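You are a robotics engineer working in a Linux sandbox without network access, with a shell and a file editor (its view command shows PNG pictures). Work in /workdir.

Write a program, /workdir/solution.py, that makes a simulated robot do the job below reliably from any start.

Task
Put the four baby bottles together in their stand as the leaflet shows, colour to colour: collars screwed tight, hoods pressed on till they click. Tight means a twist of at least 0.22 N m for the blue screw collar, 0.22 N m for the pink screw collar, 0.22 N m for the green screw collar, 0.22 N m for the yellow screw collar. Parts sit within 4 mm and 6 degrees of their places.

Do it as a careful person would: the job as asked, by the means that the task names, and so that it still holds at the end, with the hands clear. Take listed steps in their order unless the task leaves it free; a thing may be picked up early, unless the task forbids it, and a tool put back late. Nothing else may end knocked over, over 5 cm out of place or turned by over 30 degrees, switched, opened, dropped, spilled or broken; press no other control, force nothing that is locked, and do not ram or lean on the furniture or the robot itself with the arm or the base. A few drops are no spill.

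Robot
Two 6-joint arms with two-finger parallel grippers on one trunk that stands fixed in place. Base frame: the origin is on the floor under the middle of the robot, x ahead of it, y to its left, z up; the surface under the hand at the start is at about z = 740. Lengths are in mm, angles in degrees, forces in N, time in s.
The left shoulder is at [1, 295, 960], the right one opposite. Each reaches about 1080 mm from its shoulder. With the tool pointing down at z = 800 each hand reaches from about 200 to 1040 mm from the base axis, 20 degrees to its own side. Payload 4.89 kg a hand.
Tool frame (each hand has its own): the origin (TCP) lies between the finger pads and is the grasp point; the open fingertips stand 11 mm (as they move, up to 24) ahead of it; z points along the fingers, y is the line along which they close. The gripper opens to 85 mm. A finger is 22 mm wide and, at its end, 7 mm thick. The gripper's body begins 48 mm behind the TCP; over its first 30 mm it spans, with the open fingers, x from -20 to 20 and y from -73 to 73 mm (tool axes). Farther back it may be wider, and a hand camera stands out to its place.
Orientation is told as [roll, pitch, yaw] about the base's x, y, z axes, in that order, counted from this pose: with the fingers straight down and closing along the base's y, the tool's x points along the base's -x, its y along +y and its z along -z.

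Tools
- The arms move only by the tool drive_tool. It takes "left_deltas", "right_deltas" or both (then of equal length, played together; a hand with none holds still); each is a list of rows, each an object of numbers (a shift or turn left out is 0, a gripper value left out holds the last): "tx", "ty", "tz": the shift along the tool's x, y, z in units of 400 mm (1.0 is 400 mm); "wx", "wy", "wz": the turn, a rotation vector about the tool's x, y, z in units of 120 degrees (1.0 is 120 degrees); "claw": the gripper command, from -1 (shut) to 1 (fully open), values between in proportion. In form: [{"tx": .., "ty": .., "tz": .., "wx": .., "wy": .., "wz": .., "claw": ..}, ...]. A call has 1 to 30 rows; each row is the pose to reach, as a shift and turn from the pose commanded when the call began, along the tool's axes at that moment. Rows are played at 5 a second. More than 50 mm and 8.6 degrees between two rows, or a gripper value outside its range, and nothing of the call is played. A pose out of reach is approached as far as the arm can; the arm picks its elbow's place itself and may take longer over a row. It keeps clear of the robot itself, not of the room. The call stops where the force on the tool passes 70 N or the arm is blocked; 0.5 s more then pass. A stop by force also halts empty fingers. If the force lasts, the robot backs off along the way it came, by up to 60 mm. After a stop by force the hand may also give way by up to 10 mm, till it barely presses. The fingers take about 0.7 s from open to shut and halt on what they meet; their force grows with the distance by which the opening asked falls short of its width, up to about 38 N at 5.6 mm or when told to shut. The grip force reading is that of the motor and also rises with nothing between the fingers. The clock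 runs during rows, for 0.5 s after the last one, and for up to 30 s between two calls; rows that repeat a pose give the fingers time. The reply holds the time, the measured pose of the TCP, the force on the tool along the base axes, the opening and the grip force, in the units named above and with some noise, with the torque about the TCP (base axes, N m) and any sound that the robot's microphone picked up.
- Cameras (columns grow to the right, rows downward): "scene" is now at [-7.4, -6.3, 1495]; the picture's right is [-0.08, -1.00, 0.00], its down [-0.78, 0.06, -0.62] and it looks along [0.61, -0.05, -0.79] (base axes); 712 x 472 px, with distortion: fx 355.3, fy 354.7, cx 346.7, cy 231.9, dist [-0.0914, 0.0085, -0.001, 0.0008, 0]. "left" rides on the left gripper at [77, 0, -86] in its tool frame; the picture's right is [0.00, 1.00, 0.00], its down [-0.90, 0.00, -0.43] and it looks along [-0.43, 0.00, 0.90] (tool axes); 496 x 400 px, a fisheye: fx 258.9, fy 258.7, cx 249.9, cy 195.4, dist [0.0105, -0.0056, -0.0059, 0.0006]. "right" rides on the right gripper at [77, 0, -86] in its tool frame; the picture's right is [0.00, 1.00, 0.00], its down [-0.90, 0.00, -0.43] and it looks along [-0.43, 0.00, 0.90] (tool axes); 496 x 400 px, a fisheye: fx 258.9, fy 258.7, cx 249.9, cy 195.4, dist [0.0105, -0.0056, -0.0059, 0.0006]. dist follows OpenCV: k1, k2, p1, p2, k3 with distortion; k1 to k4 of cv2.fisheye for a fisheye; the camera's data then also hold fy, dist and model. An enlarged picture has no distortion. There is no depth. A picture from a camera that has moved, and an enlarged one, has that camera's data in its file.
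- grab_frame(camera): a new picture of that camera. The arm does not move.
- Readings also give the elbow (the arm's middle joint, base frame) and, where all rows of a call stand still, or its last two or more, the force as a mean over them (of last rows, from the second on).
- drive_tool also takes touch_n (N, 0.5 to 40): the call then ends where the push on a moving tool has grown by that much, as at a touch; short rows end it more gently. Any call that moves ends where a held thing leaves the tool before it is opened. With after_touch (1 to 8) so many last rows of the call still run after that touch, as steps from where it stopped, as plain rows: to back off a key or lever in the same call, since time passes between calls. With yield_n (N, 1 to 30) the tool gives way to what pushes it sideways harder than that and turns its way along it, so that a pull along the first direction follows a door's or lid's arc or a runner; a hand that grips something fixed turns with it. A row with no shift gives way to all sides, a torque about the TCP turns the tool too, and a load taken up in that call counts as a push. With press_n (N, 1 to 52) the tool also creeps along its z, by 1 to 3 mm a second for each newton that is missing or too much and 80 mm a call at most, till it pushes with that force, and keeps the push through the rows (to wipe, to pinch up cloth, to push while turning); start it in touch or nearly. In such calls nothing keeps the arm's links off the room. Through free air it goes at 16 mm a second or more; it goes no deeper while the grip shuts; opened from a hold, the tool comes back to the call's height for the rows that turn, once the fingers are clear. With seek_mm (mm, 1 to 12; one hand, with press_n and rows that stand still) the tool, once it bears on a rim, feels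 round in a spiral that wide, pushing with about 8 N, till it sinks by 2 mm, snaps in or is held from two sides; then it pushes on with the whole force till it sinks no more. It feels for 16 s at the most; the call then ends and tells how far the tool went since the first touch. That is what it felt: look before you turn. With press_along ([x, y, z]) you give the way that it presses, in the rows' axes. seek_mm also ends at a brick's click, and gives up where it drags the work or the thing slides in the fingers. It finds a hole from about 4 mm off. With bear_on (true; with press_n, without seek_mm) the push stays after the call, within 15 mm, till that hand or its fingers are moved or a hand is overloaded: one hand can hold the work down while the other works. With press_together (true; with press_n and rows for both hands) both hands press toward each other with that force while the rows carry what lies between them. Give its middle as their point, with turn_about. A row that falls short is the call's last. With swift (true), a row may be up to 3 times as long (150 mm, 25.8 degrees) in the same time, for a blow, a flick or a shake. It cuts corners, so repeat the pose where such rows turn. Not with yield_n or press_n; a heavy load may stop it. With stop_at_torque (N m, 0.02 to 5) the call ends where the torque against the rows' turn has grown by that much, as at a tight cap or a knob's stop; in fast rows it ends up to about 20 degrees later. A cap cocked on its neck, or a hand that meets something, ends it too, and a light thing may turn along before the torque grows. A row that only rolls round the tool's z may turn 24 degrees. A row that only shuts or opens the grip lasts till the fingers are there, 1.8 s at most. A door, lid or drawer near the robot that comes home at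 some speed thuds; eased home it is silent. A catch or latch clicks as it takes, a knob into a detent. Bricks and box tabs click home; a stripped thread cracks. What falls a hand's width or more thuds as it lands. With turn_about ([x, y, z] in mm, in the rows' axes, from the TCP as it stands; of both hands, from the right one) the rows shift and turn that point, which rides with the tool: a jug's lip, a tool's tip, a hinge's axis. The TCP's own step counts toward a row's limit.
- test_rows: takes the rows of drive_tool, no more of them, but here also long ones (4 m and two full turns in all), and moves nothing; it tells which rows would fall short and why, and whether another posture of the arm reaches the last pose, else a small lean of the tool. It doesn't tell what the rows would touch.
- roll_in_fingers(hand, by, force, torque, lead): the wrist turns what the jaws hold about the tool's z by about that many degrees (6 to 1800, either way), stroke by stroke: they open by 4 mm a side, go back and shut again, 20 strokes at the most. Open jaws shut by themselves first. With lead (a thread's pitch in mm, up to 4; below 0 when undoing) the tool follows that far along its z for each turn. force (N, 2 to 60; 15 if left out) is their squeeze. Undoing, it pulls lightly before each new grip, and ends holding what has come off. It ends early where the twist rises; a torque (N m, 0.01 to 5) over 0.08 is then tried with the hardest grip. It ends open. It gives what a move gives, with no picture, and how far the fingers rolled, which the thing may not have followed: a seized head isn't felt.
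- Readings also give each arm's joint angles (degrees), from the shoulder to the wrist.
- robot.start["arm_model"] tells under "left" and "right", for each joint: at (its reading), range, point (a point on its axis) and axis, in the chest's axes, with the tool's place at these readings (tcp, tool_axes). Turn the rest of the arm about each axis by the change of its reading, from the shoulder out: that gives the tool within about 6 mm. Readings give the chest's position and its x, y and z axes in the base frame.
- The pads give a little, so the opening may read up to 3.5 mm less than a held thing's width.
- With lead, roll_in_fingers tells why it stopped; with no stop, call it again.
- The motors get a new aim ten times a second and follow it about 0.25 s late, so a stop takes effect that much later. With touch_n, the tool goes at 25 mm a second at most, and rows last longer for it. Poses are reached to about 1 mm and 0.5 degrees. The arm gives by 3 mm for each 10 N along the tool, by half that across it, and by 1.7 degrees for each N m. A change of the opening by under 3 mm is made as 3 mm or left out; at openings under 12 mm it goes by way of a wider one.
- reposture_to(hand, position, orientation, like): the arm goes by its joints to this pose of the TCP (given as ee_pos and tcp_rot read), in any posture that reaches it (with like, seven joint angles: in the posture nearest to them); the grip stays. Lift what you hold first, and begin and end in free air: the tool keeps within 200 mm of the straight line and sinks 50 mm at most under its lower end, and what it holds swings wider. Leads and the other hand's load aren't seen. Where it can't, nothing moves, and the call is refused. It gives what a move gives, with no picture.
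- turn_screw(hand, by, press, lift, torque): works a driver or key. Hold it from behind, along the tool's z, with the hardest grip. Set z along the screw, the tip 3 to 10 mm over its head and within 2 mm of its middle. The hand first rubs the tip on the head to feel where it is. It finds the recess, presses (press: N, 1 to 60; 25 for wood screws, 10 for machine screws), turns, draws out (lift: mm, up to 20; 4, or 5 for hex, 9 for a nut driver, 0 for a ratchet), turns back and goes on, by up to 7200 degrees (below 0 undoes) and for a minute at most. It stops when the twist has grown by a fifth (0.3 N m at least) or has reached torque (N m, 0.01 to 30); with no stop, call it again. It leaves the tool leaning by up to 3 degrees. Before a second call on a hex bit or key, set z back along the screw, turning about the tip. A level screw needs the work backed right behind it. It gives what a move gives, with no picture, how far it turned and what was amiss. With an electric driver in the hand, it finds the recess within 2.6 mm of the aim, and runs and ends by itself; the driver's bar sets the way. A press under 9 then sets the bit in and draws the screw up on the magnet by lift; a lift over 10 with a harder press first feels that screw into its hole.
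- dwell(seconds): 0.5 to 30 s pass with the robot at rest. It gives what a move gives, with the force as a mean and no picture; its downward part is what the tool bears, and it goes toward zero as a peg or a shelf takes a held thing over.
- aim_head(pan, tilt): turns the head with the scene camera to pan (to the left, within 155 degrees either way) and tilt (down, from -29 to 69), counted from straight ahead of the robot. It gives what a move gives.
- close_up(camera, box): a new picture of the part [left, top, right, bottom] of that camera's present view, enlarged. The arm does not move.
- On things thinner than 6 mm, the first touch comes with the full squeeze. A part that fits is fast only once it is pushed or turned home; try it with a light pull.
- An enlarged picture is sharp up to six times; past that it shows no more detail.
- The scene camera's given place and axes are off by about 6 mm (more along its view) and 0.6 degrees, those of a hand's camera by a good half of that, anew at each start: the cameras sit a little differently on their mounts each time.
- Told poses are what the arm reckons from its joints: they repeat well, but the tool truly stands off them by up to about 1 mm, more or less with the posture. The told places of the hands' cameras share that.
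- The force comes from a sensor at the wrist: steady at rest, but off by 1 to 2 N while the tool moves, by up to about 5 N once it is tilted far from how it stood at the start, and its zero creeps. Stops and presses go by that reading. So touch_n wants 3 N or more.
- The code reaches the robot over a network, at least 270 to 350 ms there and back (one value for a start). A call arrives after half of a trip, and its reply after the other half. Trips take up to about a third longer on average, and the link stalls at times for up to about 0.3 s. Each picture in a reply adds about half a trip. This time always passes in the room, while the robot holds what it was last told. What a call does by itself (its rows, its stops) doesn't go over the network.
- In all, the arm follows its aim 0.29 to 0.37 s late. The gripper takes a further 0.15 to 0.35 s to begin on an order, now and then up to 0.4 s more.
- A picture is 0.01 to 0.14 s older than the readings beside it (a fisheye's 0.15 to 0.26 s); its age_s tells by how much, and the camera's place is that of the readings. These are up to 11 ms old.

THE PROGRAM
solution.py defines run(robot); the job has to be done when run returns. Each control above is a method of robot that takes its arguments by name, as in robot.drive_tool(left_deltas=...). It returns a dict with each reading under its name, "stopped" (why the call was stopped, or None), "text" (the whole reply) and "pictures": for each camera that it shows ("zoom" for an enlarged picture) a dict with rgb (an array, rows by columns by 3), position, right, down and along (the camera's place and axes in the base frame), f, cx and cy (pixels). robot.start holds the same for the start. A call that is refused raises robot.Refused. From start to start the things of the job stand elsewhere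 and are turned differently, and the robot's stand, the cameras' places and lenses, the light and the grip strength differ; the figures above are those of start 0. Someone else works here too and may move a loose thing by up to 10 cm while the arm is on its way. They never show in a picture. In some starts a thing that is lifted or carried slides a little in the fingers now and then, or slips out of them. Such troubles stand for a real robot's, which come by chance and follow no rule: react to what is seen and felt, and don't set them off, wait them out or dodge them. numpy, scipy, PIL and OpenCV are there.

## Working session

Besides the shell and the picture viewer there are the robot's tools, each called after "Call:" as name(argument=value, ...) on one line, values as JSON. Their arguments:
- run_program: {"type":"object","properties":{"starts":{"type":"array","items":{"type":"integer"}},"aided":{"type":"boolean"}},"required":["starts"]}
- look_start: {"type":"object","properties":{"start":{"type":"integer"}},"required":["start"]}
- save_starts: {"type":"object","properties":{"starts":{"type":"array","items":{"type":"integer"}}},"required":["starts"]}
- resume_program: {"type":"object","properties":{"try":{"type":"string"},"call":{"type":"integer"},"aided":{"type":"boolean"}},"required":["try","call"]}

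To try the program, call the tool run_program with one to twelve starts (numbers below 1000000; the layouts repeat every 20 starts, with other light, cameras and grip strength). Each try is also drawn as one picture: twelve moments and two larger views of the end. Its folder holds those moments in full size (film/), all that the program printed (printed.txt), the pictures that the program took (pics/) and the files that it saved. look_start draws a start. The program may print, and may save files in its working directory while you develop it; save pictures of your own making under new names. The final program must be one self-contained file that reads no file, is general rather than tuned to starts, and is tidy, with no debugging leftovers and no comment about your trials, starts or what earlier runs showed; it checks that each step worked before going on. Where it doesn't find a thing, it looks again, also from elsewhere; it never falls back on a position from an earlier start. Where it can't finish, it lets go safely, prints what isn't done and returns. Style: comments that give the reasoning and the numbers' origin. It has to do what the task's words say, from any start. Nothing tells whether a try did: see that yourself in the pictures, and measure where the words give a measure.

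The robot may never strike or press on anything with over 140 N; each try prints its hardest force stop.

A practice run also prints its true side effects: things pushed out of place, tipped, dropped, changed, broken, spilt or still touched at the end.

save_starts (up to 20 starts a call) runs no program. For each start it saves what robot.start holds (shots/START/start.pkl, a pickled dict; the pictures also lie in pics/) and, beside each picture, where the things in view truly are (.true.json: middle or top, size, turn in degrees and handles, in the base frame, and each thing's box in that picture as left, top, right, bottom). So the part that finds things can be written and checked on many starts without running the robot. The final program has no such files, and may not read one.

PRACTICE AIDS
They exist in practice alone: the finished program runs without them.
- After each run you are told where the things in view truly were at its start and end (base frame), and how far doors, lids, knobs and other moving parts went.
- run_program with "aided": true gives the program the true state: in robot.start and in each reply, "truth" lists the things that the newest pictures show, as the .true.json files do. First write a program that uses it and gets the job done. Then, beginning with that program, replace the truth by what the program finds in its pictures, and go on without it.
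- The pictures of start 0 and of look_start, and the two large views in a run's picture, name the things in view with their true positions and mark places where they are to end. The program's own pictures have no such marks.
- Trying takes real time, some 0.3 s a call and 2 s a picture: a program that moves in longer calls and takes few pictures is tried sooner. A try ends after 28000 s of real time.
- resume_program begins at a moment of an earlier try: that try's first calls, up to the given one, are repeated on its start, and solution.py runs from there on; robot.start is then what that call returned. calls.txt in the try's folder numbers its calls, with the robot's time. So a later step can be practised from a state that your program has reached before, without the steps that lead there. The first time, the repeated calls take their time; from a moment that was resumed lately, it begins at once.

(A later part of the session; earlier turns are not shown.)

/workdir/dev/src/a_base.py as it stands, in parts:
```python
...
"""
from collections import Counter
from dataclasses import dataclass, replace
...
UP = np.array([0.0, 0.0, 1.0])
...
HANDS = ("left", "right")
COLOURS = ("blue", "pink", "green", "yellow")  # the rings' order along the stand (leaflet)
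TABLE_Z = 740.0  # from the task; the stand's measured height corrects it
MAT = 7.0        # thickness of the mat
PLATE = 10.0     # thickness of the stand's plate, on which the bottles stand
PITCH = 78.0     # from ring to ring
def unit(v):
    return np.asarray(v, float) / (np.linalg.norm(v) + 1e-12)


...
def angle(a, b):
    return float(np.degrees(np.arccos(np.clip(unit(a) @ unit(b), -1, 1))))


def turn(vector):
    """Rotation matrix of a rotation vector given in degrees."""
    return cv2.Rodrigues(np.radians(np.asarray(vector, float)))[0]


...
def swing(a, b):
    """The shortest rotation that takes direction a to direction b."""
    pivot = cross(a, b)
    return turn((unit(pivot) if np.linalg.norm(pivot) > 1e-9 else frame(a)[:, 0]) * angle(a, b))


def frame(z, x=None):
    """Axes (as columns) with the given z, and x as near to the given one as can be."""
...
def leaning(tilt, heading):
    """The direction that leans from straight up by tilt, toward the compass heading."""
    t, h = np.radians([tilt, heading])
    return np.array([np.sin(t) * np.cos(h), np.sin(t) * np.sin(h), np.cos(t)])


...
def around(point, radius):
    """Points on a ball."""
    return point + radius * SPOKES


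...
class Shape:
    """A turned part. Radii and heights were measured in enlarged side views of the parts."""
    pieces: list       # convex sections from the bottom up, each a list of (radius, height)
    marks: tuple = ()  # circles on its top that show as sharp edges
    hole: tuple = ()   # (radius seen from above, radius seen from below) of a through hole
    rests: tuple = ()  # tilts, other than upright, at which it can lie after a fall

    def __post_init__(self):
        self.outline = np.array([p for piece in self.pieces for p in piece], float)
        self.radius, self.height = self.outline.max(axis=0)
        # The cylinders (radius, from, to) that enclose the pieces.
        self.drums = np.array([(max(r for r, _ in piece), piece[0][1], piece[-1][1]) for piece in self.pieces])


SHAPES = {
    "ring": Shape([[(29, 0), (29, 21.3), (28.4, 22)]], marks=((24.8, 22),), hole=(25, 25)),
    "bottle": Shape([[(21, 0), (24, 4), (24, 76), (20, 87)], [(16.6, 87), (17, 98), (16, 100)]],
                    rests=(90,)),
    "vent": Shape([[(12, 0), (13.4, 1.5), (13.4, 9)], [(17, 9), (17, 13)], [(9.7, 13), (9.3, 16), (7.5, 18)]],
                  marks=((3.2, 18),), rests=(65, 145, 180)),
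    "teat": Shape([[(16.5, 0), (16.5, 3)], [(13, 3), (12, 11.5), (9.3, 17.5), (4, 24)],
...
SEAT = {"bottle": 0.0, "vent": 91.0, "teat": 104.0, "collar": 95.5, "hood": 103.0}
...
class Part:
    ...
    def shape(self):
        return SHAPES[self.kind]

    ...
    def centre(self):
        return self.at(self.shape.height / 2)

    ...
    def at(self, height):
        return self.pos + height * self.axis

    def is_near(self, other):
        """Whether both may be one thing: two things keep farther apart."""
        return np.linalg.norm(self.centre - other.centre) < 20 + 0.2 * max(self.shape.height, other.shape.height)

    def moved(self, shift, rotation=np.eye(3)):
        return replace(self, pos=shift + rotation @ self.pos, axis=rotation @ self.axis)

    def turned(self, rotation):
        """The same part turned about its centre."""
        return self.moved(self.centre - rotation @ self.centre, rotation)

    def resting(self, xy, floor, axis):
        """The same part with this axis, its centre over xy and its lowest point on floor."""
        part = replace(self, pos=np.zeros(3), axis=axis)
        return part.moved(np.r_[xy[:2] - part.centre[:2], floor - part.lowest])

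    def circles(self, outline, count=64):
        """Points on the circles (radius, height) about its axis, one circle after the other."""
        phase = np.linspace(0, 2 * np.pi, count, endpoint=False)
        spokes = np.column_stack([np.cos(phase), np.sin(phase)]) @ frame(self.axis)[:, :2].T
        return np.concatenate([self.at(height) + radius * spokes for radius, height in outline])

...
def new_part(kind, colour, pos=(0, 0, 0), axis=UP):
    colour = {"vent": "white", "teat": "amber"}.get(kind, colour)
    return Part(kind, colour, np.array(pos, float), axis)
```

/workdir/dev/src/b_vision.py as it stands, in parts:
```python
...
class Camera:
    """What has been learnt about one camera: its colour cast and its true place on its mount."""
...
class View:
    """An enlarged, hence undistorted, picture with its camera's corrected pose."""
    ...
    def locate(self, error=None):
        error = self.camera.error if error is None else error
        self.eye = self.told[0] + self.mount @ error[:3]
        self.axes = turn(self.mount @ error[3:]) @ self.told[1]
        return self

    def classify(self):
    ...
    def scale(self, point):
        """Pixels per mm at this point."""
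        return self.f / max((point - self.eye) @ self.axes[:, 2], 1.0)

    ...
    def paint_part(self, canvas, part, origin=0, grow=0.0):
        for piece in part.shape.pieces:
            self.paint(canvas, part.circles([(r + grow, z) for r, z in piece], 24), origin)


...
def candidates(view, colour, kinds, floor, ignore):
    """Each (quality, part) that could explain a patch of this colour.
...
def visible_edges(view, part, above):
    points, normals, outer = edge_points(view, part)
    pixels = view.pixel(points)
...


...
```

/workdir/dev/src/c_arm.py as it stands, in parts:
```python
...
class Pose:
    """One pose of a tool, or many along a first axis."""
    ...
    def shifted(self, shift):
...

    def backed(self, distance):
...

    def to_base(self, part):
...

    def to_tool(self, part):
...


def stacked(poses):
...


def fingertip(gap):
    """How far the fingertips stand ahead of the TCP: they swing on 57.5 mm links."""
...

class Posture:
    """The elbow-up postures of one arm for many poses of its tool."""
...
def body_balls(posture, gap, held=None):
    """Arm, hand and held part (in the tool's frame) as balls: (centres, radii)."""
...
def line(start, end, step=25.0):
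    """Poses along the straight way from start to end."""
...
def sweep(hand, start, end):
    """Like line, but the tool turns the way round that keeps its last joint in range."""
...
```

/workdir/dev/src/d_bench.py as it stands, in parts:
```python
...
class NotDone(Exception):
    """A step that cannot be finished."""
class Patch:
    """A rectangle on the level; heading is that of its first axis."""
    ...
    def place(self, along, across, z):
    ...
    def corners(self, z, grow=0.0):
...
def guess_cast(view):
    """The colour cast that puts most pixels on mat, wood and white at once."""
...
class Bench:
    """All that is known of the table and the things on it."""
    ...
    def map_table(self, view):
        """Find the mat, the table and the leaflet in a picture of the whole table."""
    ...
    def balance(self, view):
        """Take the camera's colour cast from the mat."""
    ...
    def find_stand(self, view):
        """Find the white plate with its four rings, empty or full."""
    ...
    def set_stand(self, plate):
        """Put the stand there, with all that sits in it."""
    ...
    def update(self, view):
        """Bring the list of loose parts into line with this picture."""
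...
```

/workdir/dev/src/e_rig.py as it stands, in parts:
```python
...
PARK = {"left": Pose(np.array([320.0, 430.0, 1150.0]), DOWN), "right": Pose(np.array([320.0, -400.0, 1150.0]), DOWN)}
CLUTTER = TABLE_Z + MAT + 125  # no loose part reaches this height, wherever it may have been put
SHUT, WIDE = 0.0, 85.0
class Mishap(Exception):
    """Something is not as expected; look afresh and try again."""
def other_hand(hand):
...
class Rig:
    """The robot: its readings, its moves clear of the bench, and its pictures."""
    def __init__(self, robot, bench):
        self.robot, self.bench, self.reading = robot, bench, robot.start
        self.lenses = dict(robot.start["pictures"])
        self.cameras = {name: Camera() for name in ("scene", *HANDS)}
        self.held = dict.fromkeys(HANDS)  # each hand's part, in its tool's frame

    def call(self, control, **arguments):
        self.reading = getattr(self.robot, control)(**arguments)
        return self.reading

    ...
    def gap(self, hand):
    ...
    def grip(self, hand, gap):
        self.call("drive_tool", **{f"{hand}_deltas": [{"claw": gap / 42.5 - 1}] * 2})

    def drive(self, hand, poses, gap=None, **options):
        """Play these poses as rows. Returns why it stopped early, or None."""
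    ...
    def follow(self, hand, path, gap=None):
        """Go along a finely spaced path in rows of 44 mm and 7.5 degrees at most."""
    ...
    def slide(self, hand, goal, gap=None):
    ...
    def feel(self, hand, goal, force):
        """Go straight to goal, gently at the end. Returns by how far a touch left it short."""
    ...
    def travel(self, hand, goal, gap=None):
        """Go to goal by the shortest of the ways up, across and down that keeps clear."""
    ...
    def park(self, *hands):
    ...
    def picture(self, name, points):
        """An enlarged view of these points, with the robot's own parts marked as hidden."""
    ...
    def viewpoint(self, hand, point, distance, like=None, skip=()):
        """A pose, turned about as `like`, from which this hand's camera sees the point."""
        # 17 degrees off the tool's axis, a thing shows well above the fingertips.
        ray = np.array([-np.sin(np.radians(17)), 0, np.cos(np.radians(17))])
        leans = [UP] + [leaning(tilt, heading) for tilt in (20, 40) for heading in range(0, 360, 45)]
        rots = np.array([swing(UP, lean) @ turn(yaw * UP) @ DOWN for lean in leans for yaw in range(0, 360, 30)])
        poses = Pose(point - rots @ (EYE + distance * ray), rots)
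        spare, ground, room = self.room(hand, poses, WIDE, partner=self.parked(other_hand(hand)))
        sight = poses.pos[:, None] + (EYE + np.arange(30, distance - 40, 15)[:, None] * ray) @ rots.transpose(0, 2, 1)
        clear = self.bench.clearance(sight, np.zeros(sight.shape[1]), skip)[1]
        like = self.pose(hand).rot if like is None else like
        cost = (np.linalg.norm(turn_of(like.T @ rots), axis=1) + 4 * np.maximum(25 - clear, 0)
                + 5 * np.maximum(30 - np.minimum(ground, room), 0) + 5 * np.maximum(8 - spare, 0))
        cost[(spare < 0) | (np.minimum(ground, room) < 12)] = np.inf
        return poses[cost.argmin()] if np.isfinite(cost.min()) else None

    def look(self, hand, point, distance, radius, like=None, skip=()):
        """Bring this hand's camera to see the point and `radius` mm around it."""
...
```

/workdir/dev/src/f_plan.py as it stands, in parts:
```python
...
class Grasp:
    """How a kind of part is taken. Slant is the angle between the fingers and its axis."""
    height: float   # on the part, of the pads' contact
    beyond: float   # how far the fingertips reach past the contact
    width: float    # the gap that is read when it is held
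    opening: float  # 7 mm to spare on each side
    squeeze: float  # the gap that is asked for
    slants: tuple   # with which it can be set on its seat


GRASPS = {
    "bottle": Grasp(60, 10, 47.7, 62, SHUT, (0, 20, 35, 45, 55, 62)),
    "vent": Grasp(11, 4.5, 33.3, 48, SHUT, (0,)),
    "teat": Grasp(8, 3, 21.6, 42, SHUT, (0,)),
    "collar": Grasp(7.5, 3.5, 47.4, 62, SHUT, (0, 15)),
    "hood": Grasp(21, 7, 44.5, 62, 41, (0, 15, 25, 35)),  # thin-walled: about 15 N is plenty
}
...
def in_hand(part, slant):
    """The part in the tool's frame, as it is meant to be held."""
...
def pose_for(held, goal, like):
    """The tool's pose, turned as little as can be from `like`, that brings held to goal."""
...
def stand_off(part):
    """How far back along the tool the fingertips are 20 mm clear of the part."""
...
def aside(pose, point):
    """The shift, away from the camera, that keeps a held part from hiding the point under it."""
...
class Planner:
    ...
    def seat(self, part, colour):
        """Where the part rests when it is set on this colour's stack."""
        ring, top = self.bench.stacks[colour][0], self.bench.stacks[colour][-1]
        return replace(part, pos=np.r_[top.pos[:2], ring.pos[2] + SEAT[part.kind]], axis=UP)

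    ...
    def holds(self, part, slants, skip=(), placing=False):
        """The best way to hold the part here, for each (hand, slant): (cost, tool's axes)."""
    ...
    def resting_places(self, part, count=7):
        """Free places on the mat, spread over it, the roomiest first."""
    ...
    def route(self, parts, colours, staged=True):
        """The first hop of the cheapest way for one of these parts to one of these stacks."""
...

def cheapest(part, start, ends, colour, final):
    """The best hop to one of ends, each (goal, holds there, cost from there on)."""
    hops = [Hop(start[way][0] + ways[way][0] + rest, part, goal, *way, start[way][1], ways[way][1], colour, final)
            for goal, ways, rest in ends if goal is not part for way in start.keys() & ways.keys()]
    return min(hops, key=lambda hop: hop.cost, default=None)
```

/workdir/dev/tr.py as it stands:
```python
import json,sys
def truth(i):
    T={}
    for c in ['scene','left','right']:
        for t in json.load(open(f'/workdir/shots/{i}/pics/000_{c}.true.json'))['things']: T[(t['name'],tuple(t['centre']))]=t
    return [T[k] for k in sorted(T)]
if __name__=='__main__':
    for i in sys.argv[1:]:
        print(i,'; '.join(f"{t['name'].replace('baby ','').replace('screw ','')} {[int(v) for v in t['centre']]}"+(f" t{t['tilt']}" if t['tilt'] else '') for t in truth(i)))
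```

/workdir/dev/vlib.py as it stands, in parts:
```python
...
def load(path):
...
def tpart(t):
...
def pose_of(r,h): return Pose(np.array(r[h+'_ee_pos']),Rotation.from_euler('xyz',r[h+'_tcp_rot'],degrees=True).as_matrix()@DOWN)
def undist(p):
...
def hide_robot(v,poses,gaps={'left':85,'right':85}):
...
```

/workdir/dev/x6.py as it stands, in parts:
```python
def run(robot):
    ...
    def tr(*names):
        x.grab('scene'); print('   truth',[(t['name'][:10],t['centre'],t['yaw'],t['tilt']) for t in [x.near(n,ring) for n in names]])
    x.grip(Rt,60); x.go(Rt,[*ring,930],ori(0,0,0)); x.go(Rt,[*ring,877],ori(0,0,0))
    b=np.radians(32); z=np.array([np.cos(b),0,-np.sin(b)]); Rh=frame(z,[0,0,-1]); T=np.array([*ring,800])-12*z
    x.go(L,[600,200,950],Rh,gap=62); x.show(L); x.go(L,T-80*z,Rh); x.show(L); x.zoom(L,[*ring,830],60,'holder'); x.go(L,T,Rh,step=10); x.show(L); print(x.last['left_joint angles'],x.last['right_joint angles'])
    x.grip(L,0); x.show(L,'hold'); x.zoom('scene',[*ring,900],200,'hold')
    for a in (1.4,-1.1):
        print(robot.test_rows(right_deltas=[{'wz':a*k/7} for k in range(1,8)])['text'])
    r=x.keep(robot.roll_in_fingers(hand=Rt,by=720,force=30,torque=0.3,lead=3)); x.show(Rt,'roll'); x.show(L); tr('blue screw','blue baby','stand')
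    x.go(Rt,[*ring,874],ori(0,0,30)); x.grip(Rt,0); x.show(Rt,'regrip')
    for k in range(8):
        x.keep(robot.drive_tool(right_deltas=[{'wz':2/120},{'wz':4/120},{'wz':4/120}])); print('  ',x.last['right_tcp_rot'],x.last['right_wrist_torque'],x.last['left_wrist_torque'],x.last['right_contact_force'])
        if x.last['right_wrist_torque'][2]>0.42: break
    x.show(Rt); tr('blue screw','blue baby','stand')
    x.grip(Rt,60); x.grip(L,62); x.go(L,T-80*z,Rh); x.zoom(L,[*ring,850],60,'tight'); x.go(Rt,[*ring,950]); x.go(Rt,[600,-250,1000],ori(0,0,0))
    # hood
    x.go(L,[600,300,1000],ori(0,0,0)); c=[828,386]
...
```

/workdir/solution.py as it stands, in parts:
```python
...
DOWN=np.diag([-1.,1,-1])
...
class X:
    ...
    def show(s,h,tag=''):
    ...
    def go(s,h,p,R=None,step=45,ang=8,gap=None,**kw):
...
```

```bash
cd /workdir && python3 - <<'E'
s=open('dev/src/f_plan.py').read()
s=s.replace('''    squeeze: float  # the gap that is asked for
''','''    squeeze: float  # the gap that is asked for
    drop: float     # how far over its seat it is let go
''')
s=s.replace('62, SHUT, (0, 20,','62, SHUT, 0.7, (0, 20,').replace('48, SHUT, (0,)),','48, SHUT, 3.0, (0,)),  # the fingertips reach 2.5 under its flange').replace('42, SHUT, (0,))','42, SHUT, 0.5, (0,))').replace('62, SHUT, (0, 15))','62, SHUT, 0.5, (0, 15))').replace('62, 41, (0,','62, 41, 0.5, (0,')
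s=s.replace("np.r_[top.pos[:2], ring.pos[2]","np.r_[top.at(0.7 * top.shape.height)[:2], ring.pos[2]")
s=s.replace('''

def cheapest(''','''
    def set_down(self, hand, colour):
        """A hop that puts what this hand holds on the mat, upright if it can."""
        held = self.rig.held[hand]
        slant = round(np.degrees(np.arctan2(held.axis[0], -held.axis[2])))
        lying = [leaning(tilt, heading) for tilt in (90, 180) for heading in range(0, 360, 60)]
        for axes in ([UP], lying):
            stops = [held.resting(place, TABLE_Z + MAT + 2, axis) for place in self.resting_places(held) for axis in axes]
            ends = [(stop, self.holds(stop, [slant], placing=True), 0.0) for stop in stops]
            if hop := cheapest(held, {(hand, slant): (0.0, DOWN)}, ends, colour, False):
                return hop
        raise NotDone(f"there is no place to put the {held} down")

    def clamp(self, colour, likely):
        """(turning hand, its axes, the other hand's pose at the bottle) for screwing a collar on."""
        _, bottle, *_, collar = self.bench.stacks[colour]
        # The holder comes in low from the front with its camera underneath, where it is
        # out of the way of the turning hand, and grips between the ring and the shoulder.
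        options = list(product(range(-40, 41, 10), (32, 28, 38), (43, 52)))
        rots = np.array([frame(-leaning(90 - dip, heading + 180), -UP) for heading, dip, _ in options])
        poses = Pose(np.array([bottle.at(height) for *_, height in options]), rots).backed(12)
        effort = np.array([abs(heading) / 4 + abs(dip - 32) + (height - 43) / 3 for heading, dip, height in options])
        best = np.inf, None
        for (hand, _), (cost, rot) in self.holds(collar, (0,)).items():
            turning = pose_for(in_hand(collar, 0), collar, rot)
            spun = Pose(np.tile(turning.pos, (8, 1)), np.array([turn(45 * k * UP) @ rot for k in range(8)]))
            centres, radii = body_balls(Posture(hand, spun), GRASPS["collar"].opening)
            spare, ground, room = (values.reshape(4, -1).min(axis=0) for values in self.rig.room(
                other_hand(hand), stacked([poses.backed(back) for back in (0, 30, 60, 90)]), GRASPS["bottle"].opening,
                skip=[bottle], partner=(centres.reshape(-1, 3), np.tile(radii, 8))))
            costs = effort + cost + 30 * (hand != likely) + np.maximum(10 - np.minimum(room, spare), 0) ** 2
            costs[(spare < 0) | (ground < 4) | (room < -3)] = np.inf
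            if costs.min() < best[0]:
                best = costs.min(), (hand, rot, poses[costs.argmin()])
        return best[1]


def cheapest(''')
open('dev/src/f_plan.py','w').write(s)
s=open('dev/src/e_rig.py').read()
s=s.replace("(np.minimum(ground, room) < 12)] = np.inf","(room < 12) | (ground < CLUTTER - TABLE_Z - 20)] = np.inf").replace("5 * np.maximum(30 - np.minimum(ground, room), 0)","5 * np.maximum(30 - room, 0)")
s=s.replace('''        self.held = dict.fromkeys(HANDS)  # each hand's part, in its tool's frame
''','''        self.held = dict.fromkeys(HANDS)  # each hand's part, in its tool's frame
        self.snaps = 0  # heard so far
''').replace('''**arguments)
        return self.reading''','''**arguments)
        self.snaps += bool(re.search("heard:.*(snap|click)", self.reading["text"]))
        return self.reading''')
open('dev/src/e_rig.py','w').write(s)
s=open('dev/src/a_base.py').read()
s=s.replace("from collections","import re\nfrom collections")
s=s.replace('''    rests: tuple = ()  # tilts, other than upright, at which it can lie after a fall
''','''    rests: tuple = ()  # tilts, other than upright, at which it can lie after a fall
    sunk: float = -1   # up to this height its edges do not show when it is in the stand
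''').replace("hole=(25, 25))","hole=(25, 25), sunk=15)").replace("rests=(90,))","rests=(90,), sunk=30)").replace("rests=(65, 145, 180))","rests=(65, 145, 180), sunk=8.9)")
open('dev/src/a_base.py','w').write(s)
E
cat > dev/src/g_job.py <<'E'


# ---------------------------------------------------------------------------- the job

STEPS = ("bottle", "vent", "teat", "collar", "hood")  # the leaflet's order
SEEN = 0.5       # support from which a part counts as seen; a plain view gives 0.7 to 0.9
TWIST = 0.34     # N m: half as much again as the 0.22 asked for, which covers the sensor's noise
THREAD = 3.0     # mm a turn; a collar runs down by two turns
MISHAPS = 25     # after so many the job is given up


class Job:
    def __init__(self, robot):
        self.bench = Bench()
        self.rig = Rig(robot, self.bench)
        self.planner = Planner(self.rig)
        self.tight, self.clicked = set(), set()
        self.mishaps = 0

    # ------------------------------------------------------------------------ getting to know the place

    def prepare(self):
        rig, bench = self.rig, self.bench
        for hand in HANDS:  # up and back from the start, where nothing is in the way
            rig.follow(hand, sweep(hand, rig.pose(hand), PARK[hand]), WIDE)
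        whole = rig.picture("scene", np.array(list(product((100, 2500), (-2000, 2000), (0, 1400)))))
        whole.camera.cast = guess_cast(whole)
        whole.classify()
        bench.map_table(whole)
        bench.balance(whole)
        bench.find_stand(whole)
        self.survey()
        sightings = self.sight_rings(rig.picture("scene", around(bench.plate.place(0, 0, TABLE_Z + 30), 190)))
        # Views from four sides tell a camera's error on its mount from the stand's place.
        for hand in HANDS:
            for index, (yaw, lean, distance) in enumerate([(0, 0, 320), (100, 0, 220), (0, 20, 220), (-100, 0, 220)]):
                point = np.r_[bench.plate.centre + [0, 50 * SIDE[hand]], TABLE_Z + 39]
                like = turn([0, 0, yaw - 25 * SIDE[hand]]) @ turn([0, -lean, 0]) @ DOWN
                view = rig.look(hand, point, distance, 105 if index else 220, like, bench.seated)
                if not index:
                    bench.balance(view)
                    bench.find_stand(view)
                sightings += self.sight_rings(view)
                self.calibrate(sightings)
        bench.map_table(whole.locate())
        bench.loose = []

    def sight_rings(self, view):
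        """(view, ring's number, pixel of its top's centre) for each ring in plain view."""
        sightings = []
        for index, colour in enumerate(COLOURS):
            ring = self.bench.stacks[colour][0]
            support, ring = measure(ring, [view], (9, 9, 4), 1, 10, ring.shape.sunk)
            if support > SEEN and visible_edges(view, ring, -1)[-1] > 0.85:
                sightings.append((view, index, view.pixel(ring.at(ring.shape.height))))
        return sightings

    def calibrate(self, sightings):
        """Solve for the cameras' errors and the stand's place together."""
        cameras, plate = list(self.rig.cameras.values()), self.bench.plate
        spread = np.repeat([6, 0.6, 3.5, 0.35, 3.5, 0.35], 3)  # as the task gives them
        top = TABLE_Z + MAT + PLATE + SHAPES["ring"].height

        def residuals(x):
            for camera, error in zip(cameras, x[:18].reshape(3, 6)):
                camera.error = error
            stand, misses = Patch(x[18:20], x[20], PLATE_HALF), [x[:18] / spread]
            for view, index, pixel in sightings:
                point = stand.place((index - 1.5) * PITCH, 0, top)
                misses.append((view.locate().pixel(point) - pixel) / max(0.4 * view.scale(point), 1))
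            return np.concatenate(misses)

        x = least_squares(residuals, np.r_[(*(camera.error for camera in cameras), plate.centre, plate.heading)],
                          loss="soft_l1", f_scale=2).x
        residuals(x)
        self.bench.set_stand(Patch(x[18:20], x[20], PLATE_HALF))

    def survey(self):
        """Find the loose parts with the head, in two halves that overlap."""
        self.rig.park(*HANDS)
        mat = self.bench.mat
        for side in (1, -1):
            area = [mat.place(ahead, side * across, TABLE_Z + up) for across in (-70, mat.half[1] + 150)
                    for ahead, up in ((-mat.half[0] - 50, 0), (mat.half[0] + 220, 110))]
            self.bench.update(self.rig.picture("scene", np.array(area)))

    # ------------------------------------------------------------------------ picking up

    def gauge(self, rough, view):
        """Measure a loose part closely and put it in the list instead of the rough one."""
        bench = self.bench

        def tried(guess):
            return measure(guess, [view], (8, 8, 3), 6 if guess.kind == "bottle" else 20, 6)

        support, part = tried(rough)
        if support < 0.7 or rough.tilt > 45:
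            options = candidates(view, rough.colour, [rough.kind], bench.floor, np.zeros_like(view.hidden))
            guesses = [guess for _, guess in sorted(options, key=lambda item: -item[0]) if guess.is_near(rough)]
            guesses = guesses[:3] + [guess for guess in guesses[3:] if guess.tilt < 1]
            support, part = max([(support, part), *map(tried, guesses)], key=lambda item: item[0])
        bench.loose.remove(rough)
        if support < SEEN:
            raise Mishap(f"the {rough} is not where it was")
        # What it rests on tells its height better than its size in the picture does.
        floors = {bench.floor(point) for point in around(part.centre, 12 if part.tilt < 4 else 30)}
        floor = min(floors, key=lambda level: abs(level - part.lowest))
        if abs(floor - part.lowest) < 6:
            flat = part.tilt < 4 or (part.kind == "bottle" and part.tilt > 84)
            axis = part.axis if not flat else UP if part.tilt < 4 else unit(part.axis * [1, 1, 0])
            part = measure(part.resting(part.centre, floor, axis), [view], (4, 4, 0.3), 0.5 if flat else 3, 5)[1]
        bench.loose.append(part)
        return part

    def find(self, hop):
        """Look down on the hop's part and its neighbours, and measure it."""
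        rig, part = self.rig, hop.part
        self.bench.update(rig.look(hop.hand, part.centre, 260, 150, hop.pick, [part]))
        alike = [other for other in self.bench.loose if (other.kind, other.colour) == (part.kind, part.colour)]
        rough = min(alike, key=lambda other: np.linalg.norm(other.centre - part.centre), default=None)
        if rough is None or np.linalg.norm(rough.centre - part.centre) > 45:
            raise Mishap(f"the {part} is not where it was")
        return self.gauge(rough, self.close_view(hop.hand, rough))

    def close_view(self, hand, *parts):
        return self.rig.picture(hand, np.vstack([
            part.circles([(r + 9, z + dz) for r, z in part.shape.outline for dz in (-5, 5)], 8) for part in parts]))

    def pick(self, part, colour):
        """Take up a measured part. Returns the hop that it is on."""
        rig, grasp = self.rig, GRASPS[part.kind]
        for _ in range(4):
            hop = self.planner.route([part], [colour])
            if hop is None:
                raise Mishap(f"there is no way to take the {part}")
            hand, held = hop.hand, in_hand(part, hop.slant)
            rig.park(other_hand(hand))
            rig.travel(hand, pose_for(held, part, hop.pick).backed(stand_off(part)), grasp.opening)
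            part, before = self.gauge(part, self.close_view(hand, part)), part
            if angle(part.axis, before.axis) < 5 and np.linalg.norm(part.centre - before.centre) < 4:
                break
        else:
            raise Mishap(f"the {part} looks different each time")
        pose = pose_for(held, part, hop.pick)
        rig.slide(hand, pose.backed(stand_off(part) - 8))
        if rig.feel(hand, pose, 5) > 2.5:
            raise Mishap(f"the fingers met something on the way to the {part}")
        held = rig.pose(hand).to_tool(part)
        rig.grip(hand, grasp.squeeze)
        self.bench.loose.remove(part)
        if not grasp.width - 5 < rig.gap(hand) < 2 * part.shape.radius + 2.5:
            raise Mishap(f"the fingers did not get the {part}")
        # The pads have brought it into the middle between them.
        rig.held[hand] = held.moved([0, -held.at(grasp.height)[1], 0])
        rig.slide(hand, rig.pose(hand).shifted(self.planner.lift(part) * UP))
        return hop

    # ------------------------------------------------------------------------ putting down

    def check_held(self, hand, view):
        """Measure the part in the fingers. Returns how far (mm) it has slid."""
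        rig = self.rig
        prior = rig.pose(hand).to_base(rig.held[hand])
        firm = measure(prior, [view], (0.7, 0.7, 0.7), 1.5, 1.5)
        free = measure(prior, [view], (4, 4, 4), 10, 9)
        # The fingers hide much of it, so the pose from the grasp stands unless the picture is plain.
        support, part = free if free[0] > firm[0] + 0.06 else firm
        if support < 0.4:
            raise Mishap(f"the {prior} is not seen in the fingers")
        rig.held[hand] = rig.pose(hand).to_tool(part)
        return max(np.linalg.norm(part.at(height) - prior.at(height)) for height in (0, part.shape.height))

    def check_top(self, colour, view, loose=(3, 3, 0.5)):
        """Measure the top part of this stack anew, if enough of it shows."""
        stack = self.bench.stacks[colour]
        top = stack[-1]
        if visible_edges(view, top, top.shape.sunk)[-1] > 0.3:
            support, part = measure(top, [view], loose, 1, 7, top.shape.sunk)
            if support < SEEN - 0.05:
                raise Mishap(f"the {top} is not where it was in the stand")
            stack[-1] = part

    def put(self, hop):
        """Bring the held part to the hop's goal and let go. Returns it if it sits wrongly."""
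        rig, hand, goal = self.rig, hop.hand, hop.goal
        grasp, stack = GRASPS[goal.kind], self.bench.stacks[hop.colour]
        lift = self.planner.lift(goal)
        for _ in range(5):
            over = pose_for(rig.held[hand], goal, hop.place).shifted(lift * UP)
            rig.travel(hand, over.shifted(aside(over, goal.pos)))
            view = self.close_view(hand, rig.pose(hand).to_base(rig.held[hand]), stack[-1] if hop.final else goal)
            slid = self.check_held(hand, view)
            if hop.final:
                held, meant = rig.held[hand], in_hand(goal, hop.slant)
                if np.linalg.norm(held.at(grasp.height) - meant.at(grasp.height)) > goal.shape.height / 6 + 2 \
                        or angle(held.axis, meant.axis) > 14:
                    return self.put(self.planner.set_down(hand, hop.colour))  # to grasp it anew
                view.paint_part(view.hidden, rig.pose(hand).to_base(held), grow=1.5)
                self.check_top(hop.colour, view)
                goal = self.planner.seat(goal, hop.colour)
            if slid > 5:
                continue
            pose = pose_for(rig.held[hand], goal, hop.place).shifted(grasp.drop * hop.final * UP)
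            rim = stack[-1].at(stack[-1].shape.height)[2] - goal.pos[2] if hop.final else 5
            rig.follow(hand, stacked([line(rig.pose(hand), pose.shifted(lift * UP), 7),
                                      line(pose.shifted(lift * UP), pose.shifted((rim + 7) * UP), 10)]))
            short = rig.feel(hand, pose, 7)
            if rig.gap(hand) < grasp.width - 5:
                raise Mishap(f"the {goal} has left the fingers")
            if short < 3 or not hop.final:
                break
            rig.slide(hand, pose.shifted(lift * UP))
        else:
            raise Mishap(f"the {goal} does not go onto its seat")
        rig.grip(hand, grasp.opening)
        rig.held[hand] = None
        clear = rig.pose(hand).backed(stand_off(goal))
        rig.slide(hand, clear)
        if not hop.final:
            self.bench.loose.append(goal)
            return None
        rig.slide(hand, clear.shifted(aside(clear, goal.pos) / 2))
        support, part = measure(goal, [self.close_view(hand, goal)], (3, 3, 2), 10, 9, goal.shape.sunk)
        if support < SEEN:
            raise Mishap(f"the {goal} is not seen on its seat")
        # The task allows 4 mm and 6 degrees; a part that has caught on a rim is off by more.
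        if part.tilt > 4.5 or np.linalg.norm(part.at(grasp.height) - goal.at(grasp.height)) > 3:
            self.bench.loose.append(part)
            return part
        stack.append(replace(goal, pos=np.r_[part.centre[:2], goal.pos[2]]))
        return None

    def advance(self, kind, colours):
        """Carry one part of this kind to its seat, or one hop nearer."""
        parts = [part for part in self.bench.loose if part.kind == kind and part.colour in (*colours, "white", "amber")]
        if not parts:
            raise Mishap(f"no {kind} is in sight")
        # A lying bottle goes in with a tilted hand, best while the other rings are empty.
        lying = [part for part in parts if kind == "bottle" and part.tilt > 45]
        hop = (lying and self.planner.route(lying, colours, staged=False)) or self.planner.route(parts, colours)
        if not hop:
            raise Mishap(f"there is no way to take a {kind}")
        part = self.find(hop)
        for _ in range(3):
            part = self.put(self.pick(part, hop.colour))
            if part is None:
                return
        raise Mishap(f"the {part} does not sit straight")

    # ------------------------------------------------------------------------ screwing and pressing

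    def tighten(self, colour):
        """One hand holds the bottle, which would spin in its ring; the other screws the collar on."""
        rig, stack, grasp = self.rig, self.bench.stacks[colour], GRASPS["collar"]
        upright = max(HANDS, key=lambda hand: -rig.pose(hand).rot[2, 2] - rig.pose(hand).pos[2] / 5000)
        plan = self.planner.clamp(colour, upright)
        if plan is None:
            raise Mishap(f"there is no room to hold the {colour} bottle")
        hand, rot, clamp = plan
        holder, held = other_hand(hand), in_hand(stack[-1], 0)
        if hand != upright:
            rig.park(hand, holder)
        rig.travel(hand, pose_for(held, stack[-1], rot).backed(60), grasp.opening)
        self.check_top(colour, self.close_view(hand, stack[-1]))
        rig.travel(holder, clamp.backed(90), GRASPS["bottle"].opening)
        # From the side, the holder's camera sees well how high the collar is, and how far to the left.
        _, before = measure(stack[-1], [self.close_view(holder, stack[-1])], (1.5, 1.5, 3), 2, 7)
        clamp = clamp.shifted(clamp.rot[:, 1] * ((before.centre - clamp.pos) @ clamp.rot[:, 1]))
        if rig.feel(holder, clamp, 5) > 3:
            raise Mishap(f"the hand met something on the way to the {colour} bottle")
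        rig.grip(holder, SHUT)
        self.check_top(colour, self.close_view(hand, stack[-1]))
        pose = pose_for(held, stack[-1], rot)
        rig.slide(hand, pose.backed(40))
        if rig.feel(hand, pose, 5) > 3:
            raise Mishap(f"the fingers met something on the way to the {colour} collar")
        twist = 0.0
        for _ in range(3):
            rig.call("roll_in_fingers", hand=hand, by=760, force=30, torque=0.26, lead=THREAD)
            twist = self.pull_tight(hand)
            if twist >= TWIST:
                break
        rig.grip(hand, grasp.opening)
        rig.grip(holder, GRASPS["bottle"].opening)
        rig.slide(hand, rig.pose(hand).backed(65))
        rig.slide(holder, rig.pose(holder).backed(90))
        home = replace(before, pos=np.r_[before.pos[:2], stack[0].pos[2] + SEAT["collar"] - 2 * THREAD])
        support, collar = measure(home, [self.close_view(holder, home)], (1.5, 1.5, 3), 4, 8)
        stack[-1] = replace(stack[-1], pos=np.r_[stack[-1].pos[:2], collar.pos[2]])
        if twist < TWIST or support < SEEN or collar.pos[2] > home.pos[2] + 2.5 or collar.tilt > 4.5:
            raise Mishap(f"the {colour} collar is not down and tight")
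        stack[-1].pos[2] = home.pos[2]
        print(f"{colour} collar: {twist:.2f} N m")
        self.tight.add(colour)

    def pull_tight(self, hand):
        """Turn on in small steps, reading the twist at rest after each. Returns the last one."""
        rig = self.rig
        rig.grip(hand, GRASPS["collar"].opening - 4)
        if abs(roll := Posture(hand, stacked([rig.pose(hand)])).roll[0]) > 100:
            rig.slide(hand, Pose(rig.pose(hand).pos, rig.pose(hand).rot @ turn((np.sign(roll) * 100 - roll) * UP)))

        def torque():
            return np.mean([rig.call("dwell", seconds=0.5)[f"{hand}_wrist_torque"][2] for _ in range(2)])

        zero, twist = torque(), 0.0
        rig.grip(hand, SHUT)
        for _ in range(7):
            # The twist grows by 0.025 N m a degree once the collar bears on the teat.
            step = np.clip((TWIST + 0.03 - twist) / 0.025, 2, 8)
            rig.call("drive_tool", **{f"{hand}_deltas": [{"wz": step * share / 120} for share in (0.5, 1)]})
            twist = torque() - zero
            if twist >= TWIST:
                break
        return twist

    def press(self, colour):
        """Push the hood home with the shut fingertips, and listen for its click."""
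        rig, hood = self.rig, self.bench.stacks[colour][-1]
        ways = self.planner.holds(hood, (0,))
        if not ways:
            raise Mishap(f"no hand gets over the {colour} hood")
        hand, _ = min(ways, key=lambda way: np.linalg.norm(rig.pose(way[0]).pos - hood.pos))
        rot = swing(rig.pose(hand).rot[:, 2], -UP) @ rig.pose(hand).rot
        if Posture(hand, stacked([Pose(hood.at(90), rot)])).spare[0] < 3:
            rot = ways[hand, 0][1]
        top = Pose(hood.at(hood.shape.height + fingertip(SHUT)), rot)
        rig.park(other_hand(hand))
        rig.travel(hand, top.backed(14))
        self.check_top(colour, self.close_view(hand, hood), (3, 3, 1))
        top.pos[:2] = self.bench.stacks[colour][-1].centre[:2]
        rig.grip(hand, SHUT)
        snaps = rig.snaps
        rig.feel(hand, top.backed(-2), 4)
        for force in (26, 34, 44):  # a hood takes 15 to 20 N
            if rig.snaps == snaps:
                rig.call("drive_tool", **{f"{hand}_deltas": [{}] * 4}, press_n=force)
        rig.slide(hand, top.backed(35))
        if rig.snaps == snaps:
            raise NotDone(f"the {colour} hood did not click")
        self.clicked.add(colour)

    # ------------------------------------------------------------------------ the whole

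    def withdraw(self):
        """Get both hands out of wherever they are, keeping only what is properly held."""
        rig = self.rig
        rig.call("dwell", seconds=1.5)  # whatever fell comes to rest
        for hand in sorted(HANDS, key=lambda hand: rig.pose(hand).rot[2, 2]):
            held = rig.held[hand]
            if held is not None and rig.gap(hand) < GRASPS[held.kind].width - 5:
                rig.held[hand] = held = None
            if np.linalg.norm(rig.pose(hand).pos - PARK[hand].pos) > 10:
                if held is None and rig.reading[f"{hand}_grip_force"] > 3:
                    rig.grip(hand, min(max(rig.gap(hand) + 14, 45), WIDE))
                pose = rig.pose(hand)
                rig.drive(hand, line(pose, pose.backed(60) if held is None else pose.shifted(40 * UP), 20))

    def recover(self):
        """After a mishap: look at everything afresh, and put down what is still held."""
        rig, bench = self.rig, self.bench
        self.withdraw()
        rig.park(*HANDS)
        plate = bench.plate
        bench.find_stand(rig.picture("scene", around(plate.place(0, 0, TABLE_Z + 30), 330)))
        if np.linalg.norm(bench.plate.corners(0) - plate.corners(0), axis=1).max() < 12:
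            bench.set_stand(plate)  # it has not moved, and was known better
        self.survey()
        for hand in HANDS:
            if rig.held[hand] is not None:
                self.put(self.planner.set_down(hand, COLOURS[0]))

    def persist(self, action, *arguments):
        """Do one action; after a mishap, recover so that the caller can choose anew."""
        recovering = False
        while True:
            try:
                return self.recover() if recovering else action(*arguments)
            except (Mishap, self.rig.robot.Refused) as mishap:
                print(f"{self.rig.reading['t']:.0f} s: {mishap}")
                self.mishaps += 1
                if self.mishaps > MISHAPS:
                    raise NotDone(f"too many mishaps, last: {mishap}") from mishap
                recovering = True

    def lacking(self, kind):
        return [colour for colour in COLOURS if kind not in [part.kind for part in self.bench.stacks.get(colour, ())]]

    def assemble(self):
        self.prepare()
        for kind in STEPS:
            self.persist(self.survey)
            while self.lacking(kind):
                self.persist(self.advance, kind, self.lacking(kind))
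                while todo := set(COLOURS) - set(self.lacking("hood")) - self.clicked:
                    self.persist(self.press, todo.pop())
            while kind == "collar" and (todo := [colour for colour in COLOURS if colour not in self.tight]):
                self.persist(self.tighten, todo[0])
            print(f"{self.rig.reading['t']:.0f} s: the four {kind}s are in place")
        self.rig.park(*HANDS)

    def undone(self):
        missing = [f"{colour} {kind} not in place" for kind in STEPS for colour in self.lacking(kind)]
        missing += [f"{colour} collar not tight" for colour in COLOURS if colour not in self.tight]
        return missing + [f"{colour} hood not clicked" for colour in COLOURS if colour not in self.clicked]


def run(robot):
    job = Job(robot)
    try:
        job.assemble()
    except (NotDone, Mishap, robot.Refused) as reason:
        print(f"Stopping: {reason}")
        try:
            job.recover()
            job.rig.park(*HANDS)
        except (NotDone, Mishap, robot.Refused) as further:
            print(f"Could not clear the hands: {further}")
    print("Not done: " + "; ".join(job.undone()) if job.undone() else "All four bottles are assembled.")
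E
cat > dev/hook.py <<'E'


# ===== development hook (not part of the final program) =====
import os, time as _time, traceback as _tb, pickle as _pk
np.set_printoptions(precision=1, suppress=True, linewidth=200)
_S = {'n': 0, 'job': None, 'truth': None}
_logf = open('log.txt', 'w')
def _log(*a):
    j = _S['job']; print('%.0f' % (j.rig.reading['t'] if j else 0), *a, file=_logf, flush=True)
def _d(p): return '%s %s t%.1f' % (p, p.centre.round(1), p.tilt)
def _err(p):
    best = None
    for t in _S['truth'] or []:
        n = t['name']; k = 'hood' if 'hood' in n else 'collar' if 'collar' in n else 'vent' if 'vent' in n else 'teat' if 'teat' in n else 'bottle' if 'baby' in n else None
        d = p.centre - t['centre']
        if k == p.kind and np.linalg.norm(d) < 40 and (best is None or np.linalg.norm(d) < best[0]): best = np.linalg.norm(d), 'ERR %s tt%s' % (d.round(1), t['tilt'])
    return best[1] if best else ''
_measure = measure
def measure(prior, views, *a, **k):
    s, p = _measure(prior, views, *a, **k); v = views[-1]
    who = _tb.extract_stack()[-2].name
    v.drawn = getattr(v, 'drawn', []) + [(who, s, prior, p, a)]
    if who != 'sight_rings': _log('   m', v.n, who, _d(p), 'd', (p.centre - prior.centre).round(1), 's%.2f' % s, _err(p))
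    return s, p
_picture = Rig.picture
def _flush():
    v = _S.get('view')
    if v is not None:
        b = _S['job'].bench
        _pk.dump(dict(jpg=cv2.imencode('.png', v.rgb0[..., ::-1])[1], pic=v.pic, cast=v.camera.cast, error=v.camera.error, mount=v.mount, name=v.name, hidden=cv2.imencode('.png', v.hidden0)[1],
                      drawn=[(w, s, vars(a), vars(p), g) for w, s, a, p, g in getattr(v, 'drawn', [])], truth=v.truth, bench=v.bench,
                      after=[vars(p) for p in b.loose]), open('v%03d.pk' % v.n, 'wb'))
def _bench(b):
    f = lambda q: None if q is None else (q.centre, q.heading, q.half)
    return dict(table=f(b.table), mat=f(b.mat), leaflet=f(b.leaflet), plate=f(b.plate), loose=[dict(vars(p)) for p in b.loose], stacks={c: [dict(vars(p)) for p in s] for c, s in b.stacks.items()})
class _Spy:
    def __init__(s, r): s.r = r
    def __getattr__(s, n):
        a = getattr(s.r, n)
        if n in ('start', 'Refused'): return a
        def f(**k):
            r = a(**k); _S['calls'] = _S.get('calls', 0) + 1
            if n == 'close_up': _S['pic'] = r['pictures']['zoom']; _S['truth'] = r.get('truth')
            else:
                extra = [l for l in r['text'].split('\n') if l and not l.startswith(('left_', 'right_', 'chest', 'head', 't:', 'stops so', 'stopped in')) and 'joints allow' not in l]
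                if r['stopped'] or extra: _log('  !', _S['calls'], n, (r['stopped'] or '')[:110], [e[:140] for e in extra if not e.startswith('stopped')])
            return r
        return f
def _pic(self, name, points):
    _flush(); v = _picture(self, name, points); _S['n'] += 1; v.n = _S['n']; v.name = name; v.rgb0 = _S['pic']['rgb']; v.hidden0 = v.hidden.copy()
    v.pic = {k: x for k, x in _S['pic'].items() if k != 'rgb'}; v.truth = _S['truth']; v.bench = _bench(self.bench); _S['view'] = v
    return v
Rig.picture = _pic
def _wrap(cls, name, show):
    f = getattr(cls, name)
    def g(self, *a, **k):
        t = _time.process_time(); r = f(self, *a, **k); m = show(self, a, r)
        if m: _log(name, m, '(%.1fs)' % (_time.process_time() - t) if _time.process_time() - t > 1.5 else '')
        return r
    setattr(cls, name, g)
_wrap(Planner, 'route', lambda s, a, h: 'none' if not h else '%s %s slant %d cost %.0f -> %s %s #%d' % (_d(h.part), h.hand, h.slant, h.cost, h.colour, 'seat' if h.final else _d(h.goal), _S['calls']))
_wrap(Planner, 'clamp', lambda s, a, r: 'none' if not r else '%s %s %s %s #%d' % (a[0], r[0], r[2].pos, r[2].rot[:, 2].round(2), _S['calls']))
_wrap(Rig, 'feel', lambda s, a, r: '%s short %.1f off %s F %s' % (a[0], r, (s.pose(a[0]).pos - a[1].pos).round(1), s.reading[a[0] + '_contact_force']))
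_wrap(Rig, 'grip', lambda s, a, r: a[1] < 42 and '%s gap %.1f f %.0f F %s' % (a[0], s.gap(a[0]), s.reading[a[0] + '_grip_force'], s.reading[a[0] + '_contact_force']))
_wrap(Bench, 'update', lambda s, a, r: 'v%d n=%d ' % (a[0].n, len(s.loose)) + str({str(k): v for k, v in Counter(str(p) + ('*' if p.tilt > 45 else '') for p in s.loose).items() if '*' in k or v != (4 if k in ('vent', 'teat') else 1)}))
_wrap(Job, 'calibrate', lambda s, a, r: '%d %s stand %s %.1f' % (len(a[0]), [c.error.round(2) for c in s.rig.cameras.values()], s.bench.plate.centre, s.bench.plate.heading))
_wrap(Job, 'pull_tight', lambda s, a, r: '%.2f z %.1f' % (r, s.rig.pose(a[0]).pos[2]))
_print = print
def print(*a, **k):
    if 'file' not in k: _log('>>>', *a, '#%d' % _S.get('calls', 0))
    _print(*a, **k)
_init = Job.__init__
def _jinit(self, robot): _init(self, robot); _S['job'] = self
Job.__init__ = _jinit
_run = run
def run(robot):
    try: _run(_Spy(robot))
    except Exception: _log(_tb.format_exc()); raise
    finally: _flush()
E
cat > dev/build.sh <<'E'
#!/bin/sh
cd /workdir; cat dev/src/[a-y]_*.py > solution.py
[ "$1" = dev ] && cat dev/hook.py >> solution.py
python3 -c "import ast;ast.parse(open('solution.py').read())"; wc -l solution.py
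E
chmod +x dev/build.sh; dev/build.sh dev
cat > dev/t6.py <<'E'
exec(open('/workdir/dev/vlib.py').read())
from tr import truth
class Fake:
    Refused=KeyError
    def __init__(s,r): s.start=r
def setup(s):
    r=pickle.load(open(f'shots/{s}/start.pkl','rb'))
    for h in HANDS: r[h+'_ee_pos']=PARK[h].pos
    j=Job(Fake(r)); b=j.bench; T=truth(s); st=[t for t in T if 'stand' in t['name']][0]
    cam=Camera(); v=View(undist(r['pictures']['scene'])[0],cam); hide_robot(v,{h:pose_of(pickle.load(open(f'shots/{s}/start.pkl','rb')),h) for h in HANDS}); cam.cast=guess_cast(v); v.classify(); b.map_table(v)
    b.set_stand(Patch(st['centre'],st['yaw'],PLATE_HALF))
    for t in T:
        p=tpart(t)
        if p is not None:
            if t['tilt']==90: p=p.turned(swing(UP,leaning(90,t['yaw'] if 0 else 0)))
            b.loose.append(p)
    return j
if __name__=='__main__':
  for s in map(int,sys.argv[1:]):
    j=setup(s); b=j.bench
    for kind in STEPS:
        for _ in range(6):
            parts=[p for p in b.loose if p.kind==kind]
            if not parts: break
            t=time.time(); ly=[p for p in parts if p.tilt>45]
            h=(ly and j.planner.route(ly,j.lacking(kind),False)) or j.planner.route(parts,j.lacking(kind))
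            if not h: print(s,'NONE',[(str(p),p.centre) for p in parts]); break
            if h.cost>60 or h.slant or not h.final or time.time()-t>2: print(s,h.part,h.part.centre,'%d'%h.part.tilt,h.hand,h.slant,'%.0f'%h.cost,h.colour if h.final else (h.goal.centre,h.goal.axis),'%.1fs'%(time.time()-t))
            b.loose.remove(h.part); (b.stacks[h.colour] if h.final else b.loose).append(h.goal)
        for c in j.lacking(kind): b.stacks[c].append(j.planner.seat(new_part(kind,c),c))
        b.loose=[p for p in b.loose if p.kind!=kind]
        if kind=='collar':
            t=time.time(); R=[j.planner.clamp(c,'left') for c in COLOURS]; print(s,'clamp',[r and (r[0],r[2].rot[:,2].round(1).tolist()) for r in R],'%.1f'%(time.time()-t))
E
python3 dev/t6.py 0 4 9 12
```

```text
1811 solution.py
0 yellow bottle [ 804. -368.  764.] 89 right -90 302 (array([ 550.73, -346.8 ,  773.  ]), array([1., 0., 0.])) 17.5s
0 yellow bottle [ 550.73 -346.8   773.  ] 90 right -35 91 yellow 0.8s
0 pink bottle [ 816. -263.  764.] 89 right -90 322 (array([ 550.73, -346.8 ,  773.  ]), array([1., 0., 0.])) 7.5s
0 pink bottle [ 550.73 -346.8   773.  ] 90 right -35 110 pink 0.4s
0 clamp [('left', [0.9, -0.0, -0.5]), ('left', [0.9, -0.0, -0.5]), ('left', [0.9, -0.0, -0.5]), ('left', [0.9, -0.2, -0.5])] 0.8
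4 green bottle [774. 358. 764.] 89 left -62 110 green 0.8s
4 blue bottle [765. 268. 764.] 89 left -62 113 blue 0.6s
4 yellow bottle [ 753. -262.  764.] 89 right -90 359 (array([ 475., -267.,  773.]), array([1., 0., 0.])) 7.1s
4 yellow bottle [ 475. -267.  773.] 90 right -35 80 yellow 0.3s
4 NONE [('vent', array([321., 273., 753.])), ('vent', array([ 339., -326.,  756.]))]
4 pink collar [328. 401. 756.] 0 left 15 52 pink 0.1s
4 clamp [('left', [0.9, -0.0, -0.5]), ('left', [0.9, -0.0, -0.5]), ('left', [0.9, -0.0, -0.5]), ('left', [0.9, -0.0, -0.5])] 0.7
9 pink bottle [ 871. -230.  797.] 0 right -20 78 pink 0.7s
9 green bottle [938. 181. 797.] 0 left -20 82 green 0.4s
9 NONE [('yellow bottle', array([1073., -290.,  790.]))]
9 teat [ 741. -391.  765.] 0 right 0 62 yellow 0.1s
9 teat [753. 197. 765.] 0 left 0 224 (array([665., 115., 767.]), array([0., 0., 1.])) 0.2s
9 blue collar [ 674. -309.  757.] 0 left -15 74 blue 0.1s
9 clamp [('left', [0.9, -0.2, -0.5]), ('left', [0.9, -0.0, -0.5]), ('right', [0.9, -0.0, -0.5]), ('right', [0.9, 0.2, -0.5])] 0.4
9 blue hood [931.  49. 770.] 0 left 15 151 blue 0.1s
12 vent [ 481. -409.  753.] 0 right 0 99 yellow 0.0s
12 clamp [('right', [0.8, -0.1, -0.5]), None, None, None] 0.8
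```

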